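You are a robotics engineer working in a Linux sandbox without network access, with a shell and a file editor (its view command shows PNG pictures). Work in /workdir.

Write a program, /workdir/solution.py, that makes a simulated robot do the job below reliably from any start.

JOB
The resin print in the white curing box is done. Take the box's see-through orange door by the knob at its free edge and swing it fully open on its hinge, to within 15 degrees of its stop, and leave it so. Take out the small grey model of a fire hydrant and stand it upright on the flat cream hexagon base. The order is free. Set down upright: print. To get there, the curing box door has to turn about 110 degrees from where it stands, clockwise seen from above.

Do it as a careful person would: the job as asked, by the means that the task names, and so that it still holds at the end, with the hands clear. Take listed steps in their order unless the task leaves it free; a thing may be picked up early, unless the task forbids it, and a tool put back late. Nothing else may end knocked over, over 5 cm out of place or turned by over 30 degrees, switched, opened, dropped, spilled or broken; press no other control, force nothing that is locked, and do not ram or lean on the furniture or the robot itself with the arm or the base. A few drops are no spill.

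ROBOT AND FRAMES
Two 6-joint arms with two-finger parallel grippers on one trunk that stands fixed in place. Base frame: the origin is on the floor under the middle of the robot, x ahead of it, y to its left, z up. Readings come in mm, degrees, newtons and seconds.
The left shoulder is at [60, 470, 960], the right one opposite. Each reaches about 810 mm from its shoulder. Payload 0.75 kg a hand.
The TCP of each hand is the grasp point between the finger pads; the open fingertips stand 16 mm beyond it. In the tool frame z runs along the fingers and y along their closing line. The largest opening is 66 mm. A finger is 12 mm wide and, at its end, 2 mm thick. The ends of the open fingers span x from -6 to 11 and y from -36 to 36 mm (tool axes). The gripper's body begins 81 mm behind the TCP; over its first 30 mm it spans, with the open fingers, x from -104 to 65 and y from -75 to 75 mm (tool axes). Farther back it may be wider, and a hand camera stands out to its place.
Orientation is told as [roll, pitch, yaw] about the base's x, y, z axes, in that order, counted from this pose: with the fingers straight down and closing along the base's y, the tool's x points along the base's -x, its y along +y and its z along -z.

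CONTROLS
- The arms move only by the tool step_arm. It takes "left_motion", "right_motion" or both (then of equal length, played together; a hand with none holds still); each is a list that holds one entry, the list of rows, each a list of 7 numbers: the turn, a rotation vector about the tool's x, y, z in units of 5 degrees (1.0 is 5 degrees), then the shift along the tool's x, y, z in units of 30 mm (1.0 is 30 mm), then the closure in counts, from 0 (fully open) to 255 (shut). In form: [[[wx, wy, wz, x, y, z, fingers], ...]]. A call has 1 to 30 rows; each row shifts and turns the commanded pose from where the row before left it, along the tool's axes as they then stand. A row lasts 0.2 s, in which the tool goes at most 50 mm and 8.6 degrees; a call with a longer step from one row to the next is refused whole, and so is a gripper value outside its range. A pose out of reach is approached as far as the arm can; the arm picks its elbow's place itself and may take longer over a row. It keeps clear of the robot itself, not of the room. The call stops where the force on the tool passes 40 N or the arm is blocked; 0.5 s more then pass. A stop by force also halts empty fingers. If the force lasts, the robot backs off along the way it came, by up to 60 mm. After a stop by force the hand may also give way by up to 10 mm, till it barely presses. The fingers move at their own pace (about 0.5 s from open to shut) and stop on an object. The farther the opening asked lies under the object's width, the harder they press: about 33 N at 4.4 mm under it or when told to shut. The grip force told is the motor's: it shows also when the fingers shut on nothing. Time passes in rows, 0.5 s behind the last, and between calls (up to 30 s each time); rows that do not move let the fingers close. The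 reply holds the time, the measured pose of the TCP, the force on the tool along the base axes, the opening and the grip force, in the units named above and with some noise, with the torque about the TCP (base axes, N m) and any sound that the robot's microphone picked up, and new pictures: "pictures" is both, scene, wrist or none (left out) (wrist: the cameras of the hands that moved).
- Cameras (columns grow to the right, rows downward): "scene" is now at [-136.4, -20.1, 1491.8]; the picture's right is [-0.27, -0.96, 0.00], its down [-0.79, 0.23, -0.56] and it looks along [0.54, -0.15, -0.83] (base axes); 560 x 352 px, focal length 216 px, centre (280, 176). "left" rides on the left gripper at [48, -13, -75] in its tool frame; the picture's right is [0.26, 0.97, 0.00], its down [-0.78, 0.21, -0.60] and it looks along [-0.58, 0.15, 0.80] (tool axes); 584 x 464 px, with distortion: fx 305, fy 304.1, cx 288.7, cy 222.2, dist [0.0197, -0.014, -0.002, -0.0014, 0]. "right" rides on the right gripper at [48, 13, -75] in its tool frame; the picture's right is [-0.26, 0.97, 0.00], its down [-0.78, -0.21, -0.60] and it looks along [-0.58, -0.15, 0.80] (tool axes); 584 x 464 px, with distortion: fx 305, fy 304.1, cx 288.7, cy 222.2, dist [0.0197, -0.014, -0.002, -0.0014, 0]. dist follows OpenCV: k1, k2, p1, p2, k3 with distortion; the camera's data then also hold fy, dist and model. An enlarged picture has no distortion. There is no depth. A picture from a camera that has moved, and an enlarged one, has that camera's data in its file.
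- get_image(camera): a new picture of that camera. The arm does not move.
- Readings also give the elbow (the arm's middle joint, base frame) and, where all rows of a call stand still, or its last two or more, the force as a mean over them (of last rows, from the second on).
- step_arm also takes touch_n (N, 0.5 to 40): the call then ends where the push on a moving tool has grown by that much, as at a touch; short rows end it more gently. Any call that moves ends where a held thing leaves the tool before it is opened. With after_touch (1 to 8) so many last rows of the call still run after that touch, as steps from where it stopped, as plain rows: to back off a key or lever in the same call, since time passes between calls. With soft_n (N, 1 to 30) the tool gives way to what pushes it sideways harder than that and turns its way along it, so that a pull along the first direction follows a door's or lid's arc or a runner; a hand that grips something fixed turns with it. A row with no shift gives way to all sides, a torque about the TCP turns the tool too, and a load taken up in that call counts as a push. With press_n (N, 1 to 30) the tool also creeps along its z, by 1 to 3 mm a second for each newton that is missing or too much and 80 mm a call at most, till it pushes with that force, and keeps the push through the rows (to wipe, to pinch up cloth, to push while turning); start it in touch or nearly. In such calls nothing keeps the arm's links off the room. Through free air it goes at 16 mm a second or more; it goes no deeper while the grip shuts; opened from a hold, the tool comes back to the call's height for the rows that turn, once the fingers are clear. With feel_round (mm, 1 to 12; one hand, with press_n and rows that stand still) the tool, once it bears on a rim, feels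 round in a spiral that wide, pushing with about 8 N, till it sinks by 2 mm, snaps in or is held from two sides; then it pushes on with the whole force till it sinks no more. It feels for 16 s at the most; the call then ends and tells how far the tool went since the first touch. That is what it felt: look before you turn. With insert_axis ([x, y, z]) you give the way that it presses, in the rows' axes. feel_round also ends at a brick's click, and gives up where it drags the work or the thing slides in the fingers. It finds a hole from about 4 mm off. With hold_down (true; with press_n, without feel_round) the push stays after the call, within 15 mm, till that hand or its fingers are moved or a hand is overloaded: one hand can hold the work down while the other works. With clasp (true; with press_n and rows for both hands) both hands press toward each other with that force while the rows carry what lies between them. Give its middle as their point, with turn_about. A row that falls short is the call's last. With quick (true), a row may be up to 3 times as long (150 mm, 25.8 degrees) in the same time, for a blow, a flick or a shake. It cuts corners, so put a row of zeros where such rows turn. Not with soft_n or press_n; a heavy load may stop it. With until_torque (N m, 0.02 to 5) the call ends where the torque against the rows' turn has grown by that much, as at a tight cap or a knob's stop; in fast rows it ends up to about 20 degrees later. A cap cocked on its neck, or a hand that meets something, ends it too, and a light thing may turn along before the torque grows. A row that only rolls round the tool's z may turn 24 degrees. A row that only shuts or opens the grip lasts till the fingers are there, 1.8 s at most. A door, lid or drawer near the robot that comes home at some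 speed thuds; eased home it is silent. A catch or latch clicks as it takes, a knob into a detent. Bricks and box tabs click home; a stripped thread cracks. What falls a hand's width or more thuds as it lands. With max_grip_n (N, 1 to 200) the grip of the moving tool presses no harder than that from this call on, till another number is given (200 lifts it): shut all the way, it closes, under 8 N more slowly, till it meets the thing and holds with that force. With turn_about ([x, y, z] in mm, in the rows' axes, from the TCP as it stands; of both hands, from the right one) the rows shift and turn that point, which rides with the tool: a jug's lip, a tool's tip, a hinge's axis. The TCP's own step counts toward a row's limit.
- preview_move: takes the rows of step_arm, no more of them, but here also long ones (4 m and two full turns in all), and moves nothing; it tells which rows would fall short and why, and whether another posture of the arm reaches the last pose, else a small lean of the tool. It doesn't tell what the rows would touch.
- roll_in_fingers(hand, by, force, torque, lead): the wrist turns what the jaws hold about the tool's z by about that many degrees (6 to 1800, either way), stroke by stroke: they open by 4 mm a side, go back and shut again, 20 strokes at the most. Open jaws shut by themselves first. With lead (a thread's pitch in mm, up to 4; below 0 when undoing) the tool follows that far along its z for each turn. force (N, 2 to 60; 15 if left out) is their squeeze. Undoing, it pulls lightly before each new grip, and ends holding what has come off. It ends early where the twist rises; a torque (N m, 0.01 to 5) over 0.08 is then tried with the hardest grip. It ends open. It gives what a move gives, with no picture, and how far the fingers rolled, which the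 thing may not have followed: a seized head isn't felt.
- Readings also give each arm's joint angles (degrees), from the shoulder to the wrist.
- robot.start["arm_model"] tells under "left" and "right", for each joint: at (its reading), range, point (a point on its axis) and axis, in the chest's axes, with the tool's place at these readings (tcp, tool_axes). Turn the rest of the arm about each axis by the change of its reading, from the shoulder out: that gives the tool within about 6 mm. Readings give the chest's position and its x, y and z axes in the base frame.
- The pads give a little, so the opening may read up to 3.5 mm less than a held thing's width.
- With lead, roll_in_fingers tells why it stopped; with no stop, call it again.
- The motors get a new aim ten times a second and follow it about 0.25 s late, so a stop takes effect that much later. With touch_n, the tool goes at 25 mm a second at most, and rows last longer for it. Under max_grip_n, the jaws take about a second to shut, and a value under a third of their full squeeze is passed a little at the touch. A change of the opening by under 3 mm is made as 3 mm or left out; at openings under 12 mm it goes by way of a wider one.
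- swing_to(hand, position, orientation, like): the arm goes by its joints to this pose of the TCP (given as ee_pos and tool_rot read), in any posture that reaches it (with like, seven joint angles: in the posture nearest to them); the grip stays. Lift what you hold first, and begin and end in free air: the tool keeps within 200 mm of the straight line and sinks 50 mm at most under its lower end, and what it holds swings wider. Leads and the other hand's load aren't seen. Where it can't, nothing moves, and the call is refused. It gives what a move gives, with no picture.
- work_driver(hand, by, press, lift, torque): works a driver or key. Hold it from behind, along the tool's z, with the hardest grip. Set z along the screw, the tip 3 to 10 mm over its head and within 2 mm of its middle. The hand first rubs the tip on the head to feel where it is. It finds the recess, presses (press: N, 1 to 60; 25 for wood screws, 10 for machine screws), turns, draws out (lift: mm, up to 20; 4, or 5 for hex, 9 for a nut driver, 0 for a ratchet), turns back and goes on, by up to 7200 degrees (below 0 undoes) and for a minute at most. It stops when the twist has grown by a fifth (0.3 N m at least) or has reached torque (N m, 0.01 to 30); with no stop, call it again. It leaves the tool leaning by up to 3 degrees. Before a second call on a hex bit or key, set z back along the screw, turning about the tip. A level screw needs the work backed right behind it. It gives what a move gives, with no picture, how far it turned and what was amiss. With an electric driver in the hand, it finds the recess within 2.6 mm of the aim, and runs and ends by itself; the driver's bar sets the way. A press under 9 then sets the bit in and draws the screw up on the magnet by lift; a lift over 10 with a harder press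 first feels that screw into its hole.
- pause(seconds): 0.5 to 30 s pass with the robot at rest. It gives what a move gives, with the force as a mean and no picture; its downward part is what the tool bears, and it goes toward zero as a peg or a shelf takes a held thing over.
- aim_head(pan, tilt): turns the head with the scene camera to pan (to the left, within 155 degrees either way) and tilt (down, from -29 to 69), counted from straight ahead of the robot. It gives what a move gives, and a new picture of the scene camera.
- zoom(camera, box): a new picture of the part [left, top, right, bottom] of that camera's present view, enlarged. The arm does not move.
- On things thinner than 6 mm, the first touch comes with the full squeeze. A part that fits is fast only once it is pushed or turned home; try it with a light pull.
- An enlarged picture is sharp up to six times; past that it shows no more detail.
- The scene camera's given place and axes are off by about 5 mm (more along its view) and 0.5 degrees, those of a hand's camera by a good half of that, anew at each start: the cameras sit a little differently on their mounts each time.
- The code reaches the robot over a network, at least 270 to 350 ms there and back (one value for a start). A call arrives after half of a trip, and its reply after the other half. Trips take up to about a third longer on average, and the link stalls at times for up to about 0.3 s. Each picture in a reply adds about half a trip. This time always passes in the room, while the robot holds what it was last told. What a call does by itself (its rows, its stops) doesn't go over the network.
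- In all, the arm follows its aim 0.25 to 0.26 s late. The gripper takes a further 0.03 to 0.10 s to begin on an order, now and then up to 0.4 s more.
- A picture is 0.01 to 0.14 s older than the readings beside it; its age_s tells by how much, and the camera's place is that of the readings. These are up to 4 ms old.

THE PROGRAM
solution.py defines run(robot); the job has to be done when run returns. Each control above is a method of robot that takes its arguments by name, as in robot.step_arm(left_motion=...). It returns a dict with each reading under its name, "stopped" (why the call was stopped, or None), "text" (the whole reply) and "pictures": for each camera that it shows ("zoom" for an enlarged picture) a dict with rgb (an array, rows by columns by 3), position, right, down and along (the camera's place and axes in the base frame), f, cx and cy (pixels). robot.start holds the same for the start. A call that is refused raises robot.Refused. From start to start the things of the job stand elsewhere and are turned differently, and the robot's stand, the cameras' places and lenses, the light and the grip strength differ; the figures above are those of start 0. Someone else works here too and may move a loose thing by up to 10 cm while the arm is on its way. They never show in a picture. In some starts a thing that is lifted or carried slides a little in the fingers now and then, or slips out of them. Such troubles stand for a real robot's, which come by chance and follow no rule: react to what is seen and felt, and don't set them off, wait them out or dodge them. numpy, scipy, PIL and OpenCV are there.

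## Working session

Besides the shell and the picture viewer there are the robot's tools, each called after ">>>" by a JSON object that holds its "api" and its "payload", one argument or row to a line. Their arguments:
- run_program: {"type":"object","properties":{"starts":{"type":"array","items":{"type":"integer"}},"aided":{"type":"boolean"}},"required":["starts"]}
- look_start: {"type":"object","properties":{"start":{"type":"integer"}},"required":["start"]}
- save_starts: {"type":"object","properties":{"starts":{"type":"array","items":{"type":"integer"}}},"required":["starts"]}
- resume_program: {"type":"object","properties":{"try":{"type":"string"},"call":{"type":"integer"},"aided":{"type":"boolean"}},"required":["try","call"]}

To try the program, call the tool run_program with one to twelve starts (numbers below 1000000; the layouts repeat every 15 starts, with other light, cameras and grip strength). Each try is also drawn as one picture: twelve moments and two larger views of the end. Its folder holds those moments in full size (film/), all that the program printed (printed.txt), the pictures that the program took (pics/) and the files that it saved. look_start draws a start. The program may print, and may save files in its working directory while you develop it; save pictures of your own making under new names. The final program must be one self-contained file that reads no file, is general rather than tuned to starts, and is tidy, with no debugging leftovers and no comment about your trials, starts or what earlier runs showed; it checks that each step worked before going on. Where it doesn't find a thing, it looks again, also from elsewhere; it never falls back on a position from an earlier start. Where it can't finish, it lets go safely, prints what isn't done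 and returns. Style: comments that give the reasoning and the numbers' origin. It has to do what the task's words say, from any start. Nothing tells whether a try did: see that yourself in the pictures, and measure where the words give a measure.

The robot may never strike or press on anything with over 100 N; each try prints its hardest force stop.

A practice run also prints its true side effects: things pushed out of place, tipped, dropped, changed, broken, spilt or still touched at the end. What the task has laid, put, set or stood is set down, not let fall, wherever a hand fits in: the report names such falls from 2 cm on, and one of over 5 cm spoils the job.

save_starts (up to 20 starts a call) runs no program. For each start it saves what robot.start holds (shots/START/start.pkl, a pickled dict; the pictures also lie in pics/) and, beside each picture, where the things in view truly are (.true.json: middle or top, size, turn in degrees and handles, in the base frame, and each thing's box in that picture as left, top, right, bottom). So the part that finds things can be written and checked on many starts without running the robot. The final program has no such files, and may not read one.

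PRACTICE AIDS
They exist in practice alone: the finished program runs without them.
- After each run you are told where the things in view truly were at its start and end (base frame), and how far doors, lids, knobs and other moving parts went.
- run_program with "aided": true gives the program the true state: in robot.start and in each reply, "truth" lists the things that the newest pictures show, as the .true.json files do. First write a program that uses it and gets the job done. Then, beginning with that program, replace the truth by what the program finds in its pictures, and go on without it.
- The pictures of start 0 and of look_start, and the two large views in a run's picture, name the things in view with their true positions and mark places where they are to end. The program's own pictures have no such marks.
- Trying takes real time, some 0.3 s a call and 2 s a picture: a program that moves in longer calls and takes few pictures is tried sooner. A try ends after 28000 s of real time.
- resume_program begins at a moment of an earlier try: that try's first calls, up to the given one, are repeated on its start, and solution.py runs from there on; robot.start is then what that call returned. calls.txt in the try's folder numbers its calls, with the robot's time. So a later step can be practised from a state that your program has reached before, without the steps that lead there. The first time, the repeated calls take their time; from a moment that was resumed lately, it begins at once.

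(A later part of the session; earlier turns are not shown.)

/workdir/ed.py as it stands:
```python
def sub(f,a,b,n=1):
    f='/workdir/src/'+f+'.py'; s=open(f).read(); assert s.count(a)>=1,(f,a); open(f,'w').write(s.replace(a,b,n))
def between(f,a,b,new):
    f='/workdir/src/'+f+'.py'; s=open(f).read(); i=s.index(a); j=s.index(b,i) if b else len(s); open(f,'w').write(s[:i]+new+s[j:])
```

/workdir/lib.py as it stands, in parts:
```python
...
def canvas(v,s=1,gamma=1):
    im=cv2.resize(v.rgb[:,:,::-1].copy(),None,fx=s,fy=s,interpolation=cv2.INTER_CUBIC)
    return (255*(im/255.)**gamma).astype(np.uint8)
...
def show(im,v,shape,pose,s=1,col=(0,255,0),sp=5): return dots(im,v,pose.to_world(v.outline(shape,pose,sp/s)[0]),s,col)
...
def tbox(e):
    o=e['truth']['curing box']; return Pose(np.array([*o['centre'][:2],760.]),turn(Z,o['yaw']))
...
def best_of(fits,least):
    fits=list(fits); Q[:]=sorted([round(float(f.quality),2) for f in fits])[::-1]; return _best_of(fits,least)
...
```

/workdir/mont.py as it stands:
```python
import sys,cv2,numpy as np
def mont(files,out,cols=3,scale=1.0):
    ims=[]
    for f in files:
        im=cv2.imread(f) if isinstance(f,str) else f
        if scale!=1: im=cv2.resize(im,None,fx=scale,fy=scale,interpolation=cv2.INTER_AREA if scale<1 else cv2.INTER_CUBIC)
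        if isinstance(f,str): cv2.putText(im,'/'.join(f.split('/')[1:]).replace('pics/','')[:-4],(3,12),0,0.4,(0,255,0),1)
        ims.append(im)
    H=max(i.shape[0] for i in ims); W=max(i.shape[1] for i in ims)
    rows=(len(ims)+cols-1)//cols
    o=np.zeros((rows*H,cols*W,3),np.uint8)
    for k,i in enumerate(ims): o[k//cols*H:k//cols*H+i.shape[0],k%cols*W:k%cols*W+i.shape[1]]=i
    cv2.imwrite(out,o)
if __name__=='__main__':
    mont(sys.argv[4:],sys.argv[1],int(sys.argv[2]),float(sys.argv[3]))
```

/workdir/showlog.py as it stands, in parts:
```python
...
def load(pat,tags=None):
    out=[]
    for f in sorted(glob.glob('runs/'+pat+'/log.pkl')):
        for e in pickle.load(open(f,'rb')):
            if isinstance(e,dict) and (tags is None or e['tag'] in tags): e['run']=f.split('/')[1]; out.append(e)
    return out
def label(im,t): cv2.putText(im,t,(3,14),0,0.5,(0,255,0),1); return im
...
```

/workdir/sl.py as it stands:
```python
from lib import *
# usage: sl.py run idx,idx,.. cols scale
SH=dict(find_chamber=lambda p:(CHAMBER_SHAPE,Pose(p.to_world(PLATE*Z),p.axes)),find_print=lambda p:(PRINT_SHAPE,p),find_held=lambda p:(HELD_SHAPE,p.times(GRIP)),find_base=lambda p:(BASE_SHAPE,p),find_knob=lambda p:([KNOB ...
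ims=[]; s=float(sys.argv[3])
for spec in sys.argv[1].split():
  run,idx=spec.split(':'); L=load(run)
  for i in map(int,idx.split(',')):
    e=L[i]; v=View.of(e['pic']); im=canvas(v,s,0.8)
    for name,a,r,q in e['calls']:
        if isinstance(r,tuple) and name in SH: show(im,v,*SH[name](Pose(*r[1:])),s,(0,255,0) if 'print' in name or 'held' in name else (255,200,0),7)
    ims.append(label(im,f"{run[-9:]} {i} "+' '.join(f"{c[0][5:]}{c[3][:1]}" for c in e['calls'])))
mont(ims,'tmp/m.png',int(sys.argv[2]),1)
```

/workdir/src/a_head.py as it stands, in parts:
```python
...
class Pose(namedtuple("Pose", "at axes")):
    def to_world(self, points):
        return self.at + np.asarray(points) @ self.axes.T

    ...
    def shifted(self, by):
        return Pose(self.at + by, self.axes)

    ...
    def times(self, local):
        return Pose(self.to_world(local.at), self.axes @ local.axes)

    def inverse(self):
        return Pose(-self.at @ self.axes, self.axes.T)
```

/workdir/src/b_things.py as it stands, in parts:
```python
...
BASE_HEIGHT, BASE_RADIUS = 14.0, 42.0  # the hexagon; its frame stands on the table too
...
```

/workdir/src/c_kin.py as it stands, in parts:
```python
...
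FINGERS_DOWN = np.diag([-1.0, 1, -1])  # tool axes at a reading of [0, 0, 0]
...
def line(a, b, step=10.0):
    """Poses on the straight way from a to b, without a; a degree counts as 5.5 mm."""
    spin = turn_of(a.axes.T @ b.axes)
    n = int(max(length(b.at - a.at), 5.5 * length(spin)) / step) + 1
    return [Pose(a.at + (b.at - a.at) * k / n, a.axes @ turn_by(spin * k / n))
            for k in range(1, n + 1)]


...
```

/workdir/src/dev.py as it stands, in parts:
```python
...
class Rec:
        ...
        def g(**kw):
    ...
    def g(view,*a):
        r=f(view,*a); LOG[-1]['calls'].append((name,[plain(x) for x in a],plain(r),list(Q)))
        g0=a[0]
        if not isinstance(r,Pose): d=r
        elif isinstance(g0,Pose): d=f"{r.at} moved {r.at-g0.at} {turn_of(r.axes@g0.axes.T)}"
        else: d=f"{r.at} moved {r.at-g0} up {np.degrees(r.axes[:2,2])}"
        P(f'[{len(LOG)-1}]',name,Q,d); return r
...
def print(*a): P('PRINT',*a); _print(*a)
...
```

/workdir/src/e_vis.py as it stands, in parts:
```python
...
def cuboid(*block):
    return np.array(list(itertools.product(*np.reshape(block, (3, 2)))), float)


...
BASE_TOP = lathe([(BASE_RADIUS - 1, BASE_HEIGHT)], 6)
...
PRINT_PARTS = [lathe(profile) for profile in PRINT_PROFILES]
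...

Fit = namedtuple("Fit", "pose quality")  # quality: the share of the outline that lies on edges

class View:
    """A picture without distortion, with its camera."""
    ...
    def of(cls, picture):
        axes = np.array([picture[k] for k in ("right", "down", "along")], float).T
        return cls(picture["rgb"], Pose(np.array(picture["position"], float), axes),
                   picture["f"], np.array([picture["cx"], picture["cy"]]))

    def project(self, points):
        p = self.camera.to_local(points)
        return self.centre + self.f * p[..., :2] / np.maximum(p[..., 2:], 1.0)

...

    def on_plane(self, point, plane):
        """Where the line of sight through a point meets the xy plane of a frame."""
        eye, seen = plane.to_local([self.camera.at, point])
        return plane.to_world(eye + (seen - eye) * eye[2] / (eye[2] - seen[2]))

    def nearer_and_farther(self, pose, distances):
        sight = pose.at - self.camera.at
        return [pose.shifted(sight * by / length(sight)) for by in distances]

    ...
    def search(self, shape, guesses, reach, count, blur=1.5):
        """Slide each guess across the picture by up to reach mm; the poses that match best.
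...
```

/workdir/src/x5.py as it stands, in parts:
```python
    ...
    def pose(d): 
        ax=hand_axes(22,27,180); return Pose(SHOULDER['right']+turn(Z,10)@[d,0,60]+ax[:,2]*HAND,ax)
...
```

View /workdir/runs/019_start1/film.png

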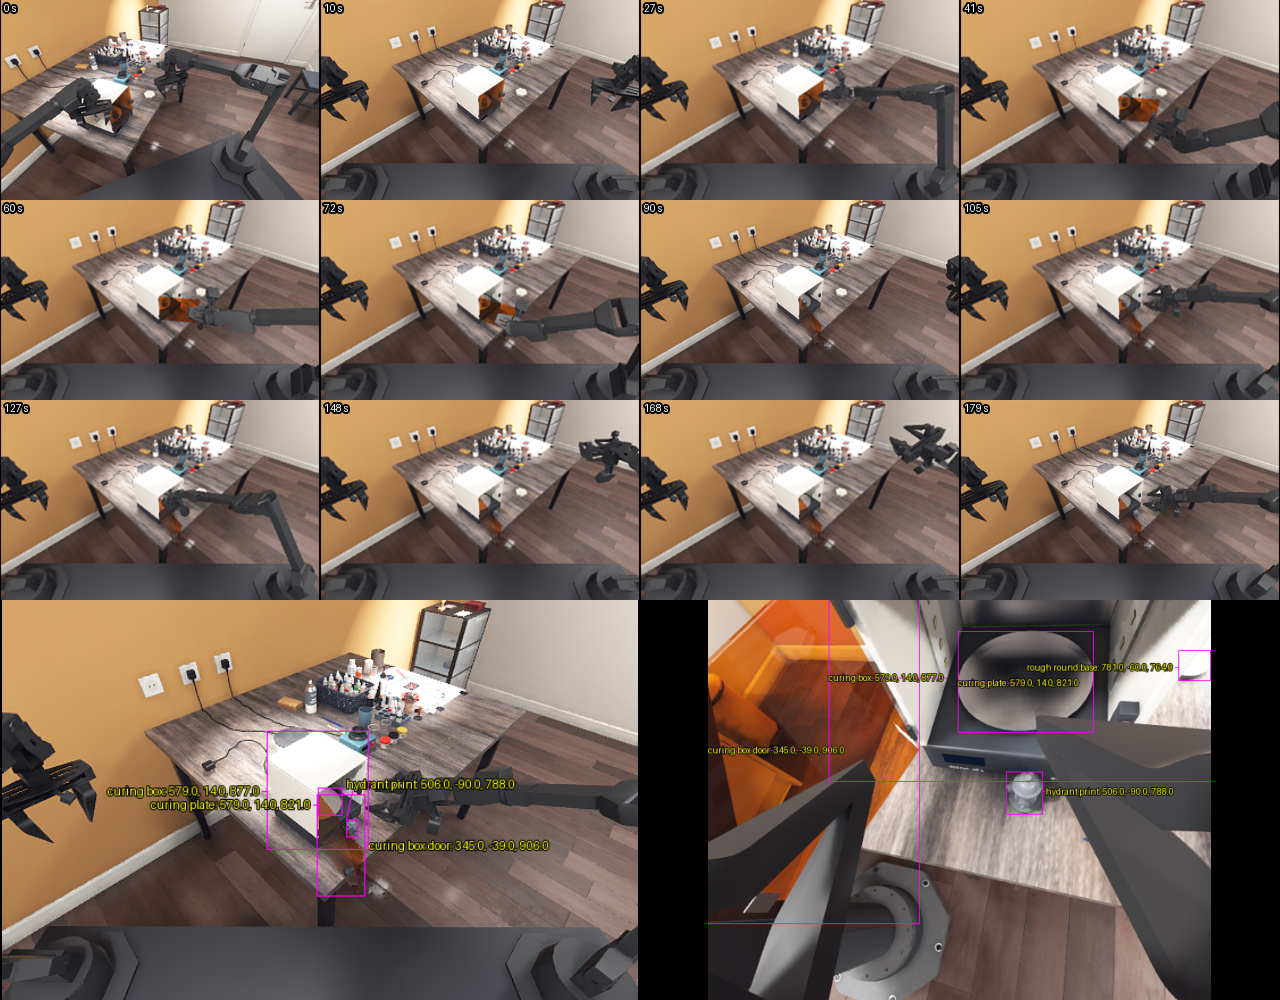

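```bash
cd /workdir && for r in runs/019*; do echo "== $r"; grep -E "plan_reach|find_held|find_base_edge" $r/dev.txt | cut -c1-110; grep -oE "op [0-9.]+" $r/dev.txt | uniq | awk '$2>25 && $2<50' | tr '\n' ' '; echo;  grep "TRUE hydr" $r/dev.txt | tail -4 | cut -c20-; done
```

```text
== runs/019_start0
plan_reach (Reach(heading=-6, tilt=30, short=0, rise=0), array([  51.9,   30. ,  110.8, -157. ,   22.3,  -19.5
plan_reach (Reach(heading=-6, tilt=33, short=0, rise=0), array([  52. ,   29.5,  109. , -150.9,   17.5,  -25.5
[24] find_held [0.72] [539.8  67.6 826. ] moved [ 1.8 -1.1  0.5] [ 0.8 -0.5 -1.2]
[25] find_held [0.76] [437.3 -50.8 830.9] moved [0.2 0.2 0.6] [ 0.1 -0.3  0.9]
[26] find_held [0.68] [ 492.6 -215.5  806.8] moved [-0.9 -0.5 -0.3] [-0.3  0.3  0.9]
[28] find_held [0.73] [ 606.7 -187.9  788.6] moved [0.3 0.4 0. ] [ 0.4 -0.4  0.9]
[29] find_base_edge [0.11] [ 606.7 -189.3  763.9] moved [ 0.1 -0.6  3.2] [-0.  -0.   0.9]
op 31.0 op 31.3 
n [615.0, -202.0, 827.0] [-128. -227.   67.] tilt 9 yaw 13.0
n [616.0, -204.0, 816.0] [-128.7 -229.1   56. ] tilt 9 yaw 12.0
n [617.0, -204.0, 805.0] [-128.  -229.8   45. ] tilt 8 yaw 12.0
n [614.0, -206.0, 802.0] [-131.5 -229.1   42. ] tilt 0 yaw 15.0
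== runs/019_start1
plan_reach (Reach(heading=3, tilt=45, short=5, rise=0), array([ 40.2,  26.4, 104.2,  49.3,   6.6, 130.3])) 1.4
[20] find_held [0.73, 0.5, 0.44] [548.5 -28.4 828.8] moved [ 2.4 -1.6 -0.4] [ 0.  -0.4 -2.6]
op 33.8 
n [545.0, -22.0, 851.0] [-49.5  -1.4  91. ] tilt 0 yaw 45.0
n [544.0, -23.0, 852.0] [-50.9  -1.4  92. ] tilt 1 yaw 45.0
n [545.0, -22.0, 856.0] [-49.5  -1.4  96. ] tilt 0 yaw 45.0
n [506.0, -90.0, 788.0] [-125.2  -21.9   28. ] tilt 0 yaw 42.0
== runs/019_start4
plan_reach (Reach(heading=0, tilt=45, short=5, rise=0), array([ 57.1,  28.9,  99.8, 124.1, -11.9,  54.6])) 1.5
[20] find_held [0.77, 0.73, 0.47] [470.6  61.  826.1] moved [ 2.3 -2.2  0.4] [-0.4 -0.4  0.9]
[21] find_held [0.7] [405.7 -12.  833.6] moved [0.1 0.5 0.4] [ 0.5 -0.2 -1. ]
[22] find_held [0.57, 0.48, 0.47] [ 546.7 -269.9  804.6] moved [-5.6 -3.   0. ] [-4.6  7.3 -2.5]
[24] find_held [0.65] [ 665.3 -235.   789.3] moved [ 1.9 -1.  -0.4] [-1.4 -3.1 -0.7]
[25] find_base_edge [0.22] [ 664.3 -232.7  763.8] moved [1.2 1.3 2. ] [-0.  -0.   2.5]
op 34.0 op 32.9 
n [665.0, -255.0, 823.0] [-128.7 -350.7   63. ] tilt 3 yaw -1.0
n [667.0, -255.0, 814.0] [-127.3 -352.1   54. ] tilt 3 yaw -2.0
n [666.0, -255.0, 804.0] [-128.  -351.4   44. ] tilt 4 yaw -3.0
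n [667.0, -253.0, 802.0] [-125.9 -350.7   42. ] tilt 0 yaw -3.0
== runs/019_start5
plan_reach (Reach(heading=6, tilt=45, short=9, rise=0), array([ 40.4,  27.1, 103.7,  59.1,   9.2, 116.4])) 1.5
[19] find_held [0.77] [542.2 -19.9 823.6] moved [-0.5  1.2  0.5] [ 0.6 -0.5 -1.8]
[20] find_held [0.71] [469.5 -80.4 831.3] moved [ 1.2 -1.2  0.3] [-1.5 -2.1 -1.6]
[21] find_held [0.72, 0.46, 0.45] [ 554.3 -290.6  803.1] moved [-0.3 -1.7 -0.1] [ 0.6 -1.7 -0.8]
[23] find_held [0.67] [ 628.7 -208.1  787.6] moved [ 0.4  0.2 -0.1] [ 0.3 -0.2 -0.6]
[24] find_base_edge [0.26] [ 624.8 -205.   761.8] moved [-2.2  2.1  1.3] [ 0.  -0.  -0.8]
op 34.0 op 33.3 op 33.0 
n [627.0, -205.0, 816.0] [-124.2 -186.7   56. ] tilt 2 yaw 49.0
n [627.0, -205.0, 816.0] [-124.2 -186.7   56. ] tilt 3 yaw 49.0
n [628.0, -206.0, 804.0] [-124.2 -188.1   44. ] tilt 3 yaw 49.0
n [628.0, -206.0, 802.0] [-124.2 -188.1   42. ] tilt 0 yaw 49.0
== runs/019_start7
plan_reach (Reach(heading=3, tilt=45, short=5, rise=0), array([ 42.9,  35. ,  90.2,  21.2,  10.6, 145.6])) 1.3
[20] find_held [0.79, 0.47, 0.45] [578.1  14.9 821.3] moved [ 3.9 -2.2  0.8] [-0.  -0.4  1.7]
[21] find_held [0.72] [511.4 -55.6 832.4] moved [ 0.2 -0.1  0.6] [ 0.2 -0.1  0.3]
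[22] find_held [0.72] [ 619.1 -306.2  792. ] moved [ 0.2  0.1 -0.3] [-0.2  0.1  0.2]
[24] find_held [0.74] [ 681.8 -209.4  777.7] moved [-0.2  0.  -0.1] [-0.  -0.1  0.7]
[25] find_base_edge [0.12] [ 683.1 -208.5  750.6] moved [ 0.6  1.1 -1.6] [ 0.  -0.  -3.2]
op 34.3 op 34.0 
n [686.0, -217.0, 823.0] [-137.9 -238.3   63. ] tilt 2 yaw 39.0
n [687.0, -219.0, 810.0] [-138.6 -240.4   50. ] tilt 2 yaw 38.0
n [689.0, -219.0, 803.0] [-137.2 -241.8   43. ] tilt 1 yaw 37.0
n [689.0, -219.0, 802.0] [-137.2 -241.8   42. ] tilt 0 yaw 37.0
== runs/019_start8
plan_reach (Reach(heading=-6, tilt=45, short=5, rise=0), array([  50.2,   28.2,  103.3,  -62.6,    9.4, -111.3
[19] find_held [0.79, 0.57, 0.54] [509.3  15.3 823.9] moved [ 4.7 -3.3  1.2] [ 0.3 -1.   0.8]
[20] find_held [0.8] [445.4 -58.  832.5] moved [ 1.7 -1.1  1.5] [-2.8 -1.9  2.5]
[21] find_held [0.73] [ 409.6 -199.9  800.2] moved [-0.7 -0.3  0.1] [-0.3  0.1  0.7]
[23] find_held [0.74] [ 503.  -154.2  780.6] moved [ 0.1  0.3 -0.5] [0.2 0.  1.6]
[24] find_base_edge [0.46] [ 505.8 -155.3  757.6] moved [ 2.1 -1.5  0.8] [ 0.   0.  -0.5]
op 33.2 op 32.5 
n [510.0, -158.0, 813.0] [-170.4 -122.3   53. ] tilt 1 yaw 28.0
n [511.0, -158.0, 803.0] [-169.7 -123.    43. ] tilt 1 yaw 28.0
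n [512.0, -157.0, 803.0] [-168.3 -123.    43. ] tilt 2 yaw 28.0
n [513.0, -157.0, 802.0] [-167.6 -123.7   42. ] tilt 0 yaw 28.0
```

```bash
cd /workdir && cat showlog.py | head -20; python sl.py '019_start7:23,25 019_start4:23,25 019_start0:27,29 019_start8:22,24' 4 0.65
```

```text
import sys,pickle,glob,cv2,numpy as np
from mont import mont
def load(pat,tags=None):
    out=[]
    for f in sorted(glob.glob('runs/'+pat+'/log.pkl')):
        for e in pickle.load(open(f,'rb')):
            if isinstance(e,dict) and (tags is None or e['tag'] in tags): e['run']=f.split('/')[1]; out.append(e)
    return out
def label(im,t): cv2.putText(im,t,(3,14),0,0.5,(0,255,0),1); return im
if __name__=='__main__':
    L=load(sys.argv[1],sys.argv[2].split(','))
    mont([label(e['pic']['rgb'][:,:,::-1].copy(),e['run']+' '+e['tag']) for e in L],'tmp/m.png',int(sys.argv[3]),float(sys.argv[4]))
```

View /workdir/tmp/m.png

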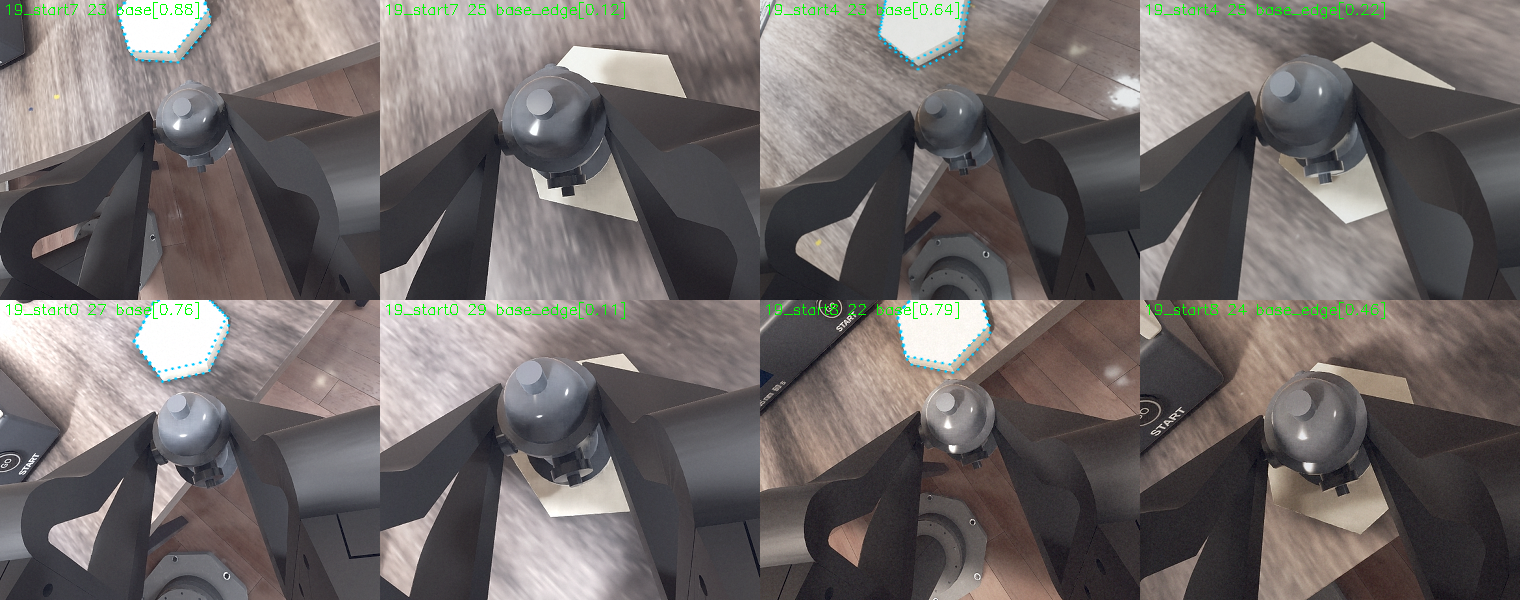

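```bash
cd /workdir && cat > t10.py <<'E'
from lib import *
ims=[]
for e in load(sys.argv[1]):
    for name,a,r,q in e['calls']:
        if name=='find_base_edge':
            v=View.of(e['pic']); base=Pose(*a[0][1:]); t=time.time()
            L=load(e['run']); i=[k for k,x in enumerate(L) if x['n']==e['n']][0]
            held=Pose(*L[i-1]['calls'][0][2][1:])
            fit=best_of([v.fit([[BASE_TOP]],Pose(v.on_plane(g.at+BASE_HEIGHT*Z,base.shifted(BASE_HEIGHT*Z))-BASE_HEIGHT*Z,g.axes),np.array([4,4,3,1,1,1.5])) for g in v.search([[BASE_TOP]],v.nearer_and_farther(base,(-8,0,8)),25,4,2.5)],0)
            T=e['truth']; tp=np.array(T['hydrant print']['centre']); tb=np.array(T['bare hexagon base']['centre'])
            print(e['run'],Q,'moved',fit.pose.at-base.at,'pred off',held.at+28*held.axes[:,2]-fit.pose.at-7*Z,'true',tp-tb,round(time.time()-t,1))
            im=canvas(v,0.6); show(im,v,[[BASE_TOP]],base,0.6,(0,0,255)); show(im,v,[[BASE_TOP]],fit.pose,0.6); ims.append(label(im,e['run']))
mont(ims,'tmp/m.png',5,0.85)
E
python t10.py '01[89]*'
```

```text
018_start10 [0.46, 0.46, 0.37, 0.22] moved [0.1 3.6 2.1] pred off [ 0.5 -5.3 44.5] true [-2. -3. 49.] 0.1
018_start11 [0.45, 0.43, 0.43, 0.38] moved [1.4 0.8 3.8] pred off [ 0.3 -3.  44.5] true [-1.  1. 49.] 0.1
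018_start12 [0.4, 0.38, 0.29, 0.2] moved [-0.4  2.  -6.9] pred off [-1.5 -0.2 53.2] true [-3. -5. 54.] 0.1
018_start14 [0.46, 0.45, 0.29, 0.12] moved [ 4.1  9.  -2.4] pred off [  3.6 -13.7  50.1] true [ 2. -5. 45.] 0.1
018_start3 [0.41, 0.32, 0.22, 0.16] moved [1.9 3.8 4.9] pred off [ 0.8 -5.3 43.5] true [-1. -5. 48.] 0.1
018_start4 [0.4, 0.33, 0.32, 0.23] moved [  1.6 -12.8   0.6] pred off [-3.7 14.8 46.1] true [-1.  9. 52.] 0.1
018_start7 [0.22, 0.17, 0.16, 0.15] moved [-23.2  10.   -2.2] pred off [ 19.2 -12.6  49.9] true [-53.   3.  40.] 0.1
018_start9 [0.39, 0.39, 0.37, 0.26] moved [ 1.9 -1.6 -0.7] pred off [-4.5  3.2 45.5] true [-3.  2. 50.] 0.1
019_start0 [0.32, 0.29, 0.2, 0.18] moved [ 3.9 10.6 -4.1] pred off [-0.7 -8.2 52.7] true [-2. 10. 49.] 0.1
019_start4 [0.36, 0.28, 0.2, 0.15] moved [  6.3 -15.1   4.7] pred off [-5.6 15.8 43.6] true [-2. 12. 47.] 0.1
019_start5 [0.51, 0.51, 0.36, 0.29] moved [-3.5  4.7  2.2] pred off [ 4.5 -7.  45.8] true [ 3. -5. 49.] 0.1
019_start7 [0.39, 0.31, 0.31, 0.28] moved [13.7 -8.3  7.1] pred off [-15.9  10.1  39.3] true [-15.   9.  42.] 0.1
019_start8 [0.61, 0.61, 0.27, 0.27] moved [ 1.6 -2.1  2.3] pred off [-2.9  1.5 42.4] true [-5.  3. 46.] 0.1
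```

View /workdir/tmp/m.png

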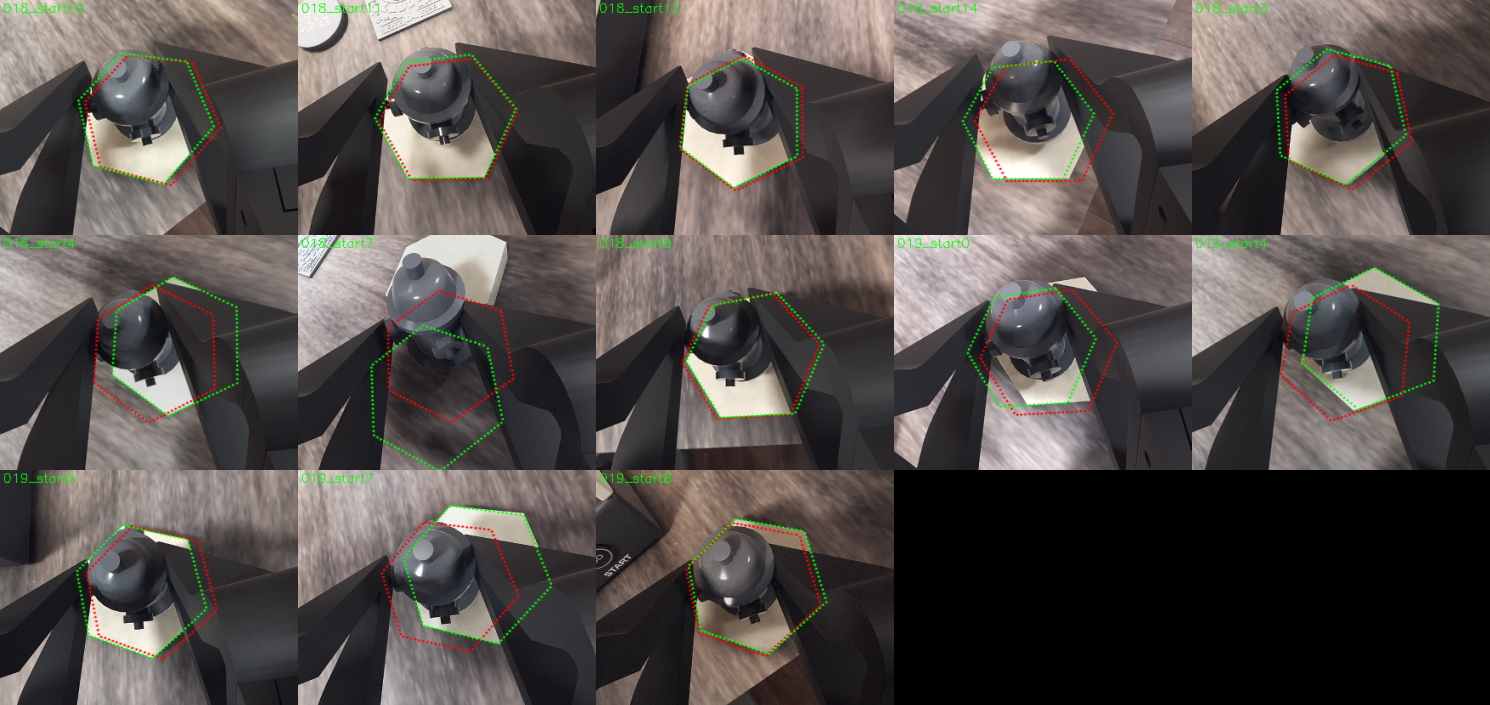

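```bash
cd /workdir && cat > t11.py <<'E'
from lib import *
ims=[]
for run in ['019_start0','019_start1','013_start2','018_start3','019_start4','019_start5','014_start6','019_start7','019_start8','018_start9','018_start10','018_start11','018_start12','018_start14']:
    L=load(run); e=[x for x in L if x['tag']=='find_base' or x['tag']=='sweep' or any(c[0]=='find_base' for c in x['calls'])]
    e=[x for x in e if x['cam']=='scene' and any(c[0]=='find_base' for c in x['calls'])]
    if not e: print(run,'no'); continue
    e=e[0]; v=View.of(e['pic']); box=tbox(e)
    n=380; r,c=np.mgrid[:n,:n]; P=box.to_world(np.dstack([150-r*1.5+0*c-30, 150-c*1.7, 0*r]).reshape(-1,3))
    src=v.project(P).reshape(n,n,2).astype(np.float32); im=cv2.remap(v.rgb[:,:,::-1].copy(),src,None,cv2.INTER_LINEAR)
    for x in (-100,-200,-250): cv2.line(im,(0,int((120-x)/1.5)),(n,int((120-x)/1.5)),(0,255,0),1)
    cv2.line(im,(int(150/1.7),0),(int(150/1.7),n),(0,255,255),1)
    ims.append(label(im[:320].copy(),run))
mont(ims,'tmp/m.png',5,0.8)
E
python t11.py
```

```text
014_start6 no
```

View /workdir/tmp/m.png

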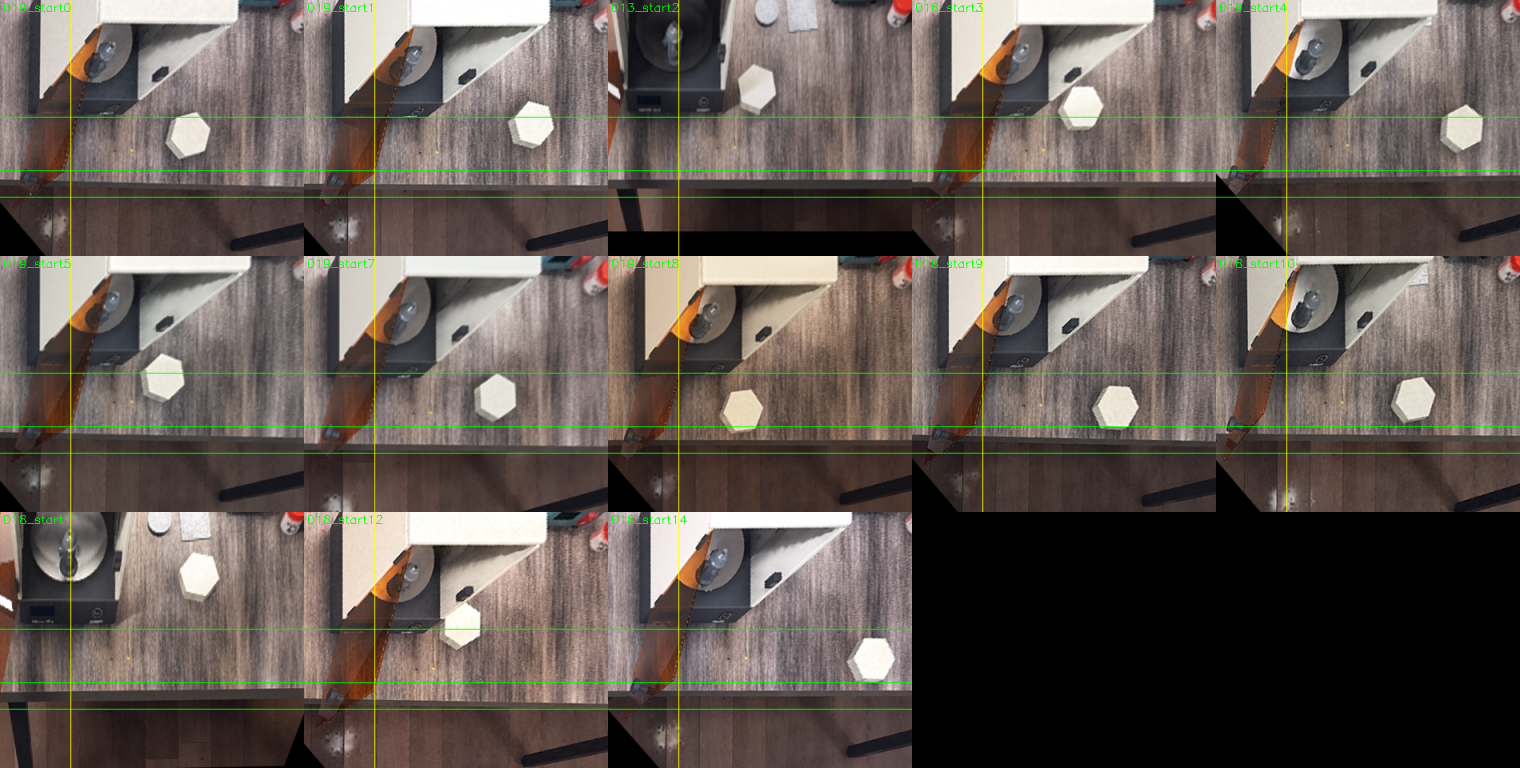

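```bash
cd /workdir && python - <<'E'
from ed import *
sub('e_vis','''    def on_plane(self, point, plane):''','''    def hide(self, parts):
        """Drop the edges in and close to these convex parts, which are given in the base frame."""
        mask = np.zeros(self.xx.shape, np.uint8)
        for part in parts:
            cv2.fillConvexPoly(mask, cv2.convexHull(self.project(part).astype(np.int32)), 1)
        shown = 1 - cv2.dilate(mask, np.ones((21, 21)))
        self.xx, self.xy, self.yy = self.xx * shown, self.xy * shown, self.yy * shown
        return self

    def on_plane(self, point, plane):''')
sub('e_vis','''Fit = namedtuple''','''

def hand_parts(opening, held):
    """The two fingers and the print between them, in the tool's frame."""
    finger = np.r_[cuboid(-6, 9, 0, 3, 15, 15), cuboid(-22, 22, 0, 22, -45, -45)] + opening / 2 * Y
    return [finger, finger * [1, -1, 1], held.to_world(np.concatenate(PRINT_PARTS))]


Fit = namedtuple''')
E
cat > t10.py <<'E'
from lib import *
from scipy.spatial.transform import Rotation
ims=[]
for e in load(sys.argv[1]):
    for name,a,r,q in e['calls']:
        if name=='find_base_edge':
            v=View.of(e['pic']); base=Pose(*a[0][1:]); t=time.time()
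            L=load(e['run']); i=[k for k,x in enumerate(L) if x['n']==e['n']][0]
            held=Pose(*L[i-1]['calls'][0][2][1:]); A=e['arms']
            tool=Pose(np.array(A['right_ee_pos']),Rotation.from_euler('xyz',A['right_tool_rot'],degrees=True).as_matrix()@FINGERS_DOWN)
            v.hide([tool.to_world(p) for p in hand_parts(A['right_opening'],tool.inverse().times(held))])
            fit=best_of([v.fit([[BASE_TOP]],Pose(v.on_plane(g.at+BASE_HEIGHT*Z,base.shifted(BASE_HEIGHT*Z))-BASE_HEIGHT*Z,g.axes),np.array([4,4,3,1,1,1.5])) for g in v.search([[BASE_TOP]],v.nearer_and_farther(base,(-8,0,8)),25,4,2.5)],0)
            T=e['truth']; tp=np.array(T['hydrant print']['centre']); tb=np.array(T['bare hexagon base']['centre'])
            print(e['run'],Q,'moved',fit.pose.at-base.at,'pred off',held.at+28*held.axes[:,2]-fit.pose.at-7*Z,'true',tp-tb,round(time.time()-t,1))
            v.rgb=v.rgb.copy(); v.rgb[v.xx==0,2]=160
            im=canvas(v,0.6); show(im,v,[[BASE_TOP]],base,0.6,(0,0,255)); show(im,v,[[BASE_TOP]],fit.pose,0.6); ims.append(label(im,e['run']))
mont(ims,'tmp/m.png',5,0.85)
E
python t10.py '01[89]*'
```

```text
018_start10 [0.24, 0.11, 0.07, 0.0] moved [-0.1  3.9  0.2] pred off [ 0.7 -5.6 46.4] true [-2. -3. 49.] 0.1
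018_start11 [0.26, 0.26, 0.26, 0.17] moved [1.4 1.2 2.2] pred off [ 0.4 -3.4 46. ] true [-1.  1. 49.] 0.1
018_start12 [0.24, 0.24, 0.14, 0.13] moved [0.6 2.  3.4] pred off [-2.4 -0.2 42.8] true [-3. -5. 54.] 0.1
018_start14 [0.23, 0.22, 0.08, 0.03] moved [3.9 7.8 0.3] pred off [  3.8 -12.5  47.4] true [ 2. -5. 45.] 0.1
018_start3 [0.21, 0.21, 0.13, 0.1] moved [ 1.8  4.5 -0. ] pred off [ 0.9 -6.  48.5] true [-1. -5. 48.] 0.1
018_start4 [0.21, 0.2, 0.11, 0.07] moved [  2.2 -13.4  10. ] pred off [-4.2 15.4 36.8] true [-1.  9. 52.] 0.1
018_start7 [0.09, 0.08, 0.06, 0.03] moved [-11.9  -9.1  -0.7] pred off [ 7.9  6.6 48.4] true [-53.   3.  40.] 0.1
018_start9 [0.29, 0.28, 0.28, 0.19] moved [ 2.  -1.5 -0.4] pred off [-4.6  3.2 45.3] true [-3.  2. 50.] 0.1
019_start0 [0.24, 0.24, 0.08, 0.07] moved [ 5.8 -7.5  3.8] pred off [-2.7 10.  44.9] true [-2. 10. 49.] 0.1
019_start4 [0.38, 0.29, 0.25, 0.16] moved [  5.2 -14.4   6.9] pred off [-4.6 15.1 41.4] true [-2. 12. 47.] 0.1
019_start5 [0.24, 0.23, 0.19, 0.12] moved [-3.5  4.7  2. ] pred off [ 4.5 -7.  45.9] true [ 3. -5. 49.] 0.1
019_start7 [0.26, 0.24, 0.22, 0.2] moved [18.8 -7.   2. ] pred off [-21.    8.9  44.4] true [-15.   9.  42.] 0.1
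019_start8 [0.38, 0.38, 0.32, 0.24] moved [ 1.8 -2.1  2. ] pred off [-3.1  1.5 42.8] true [-5.  3. 46.] 0.1
```

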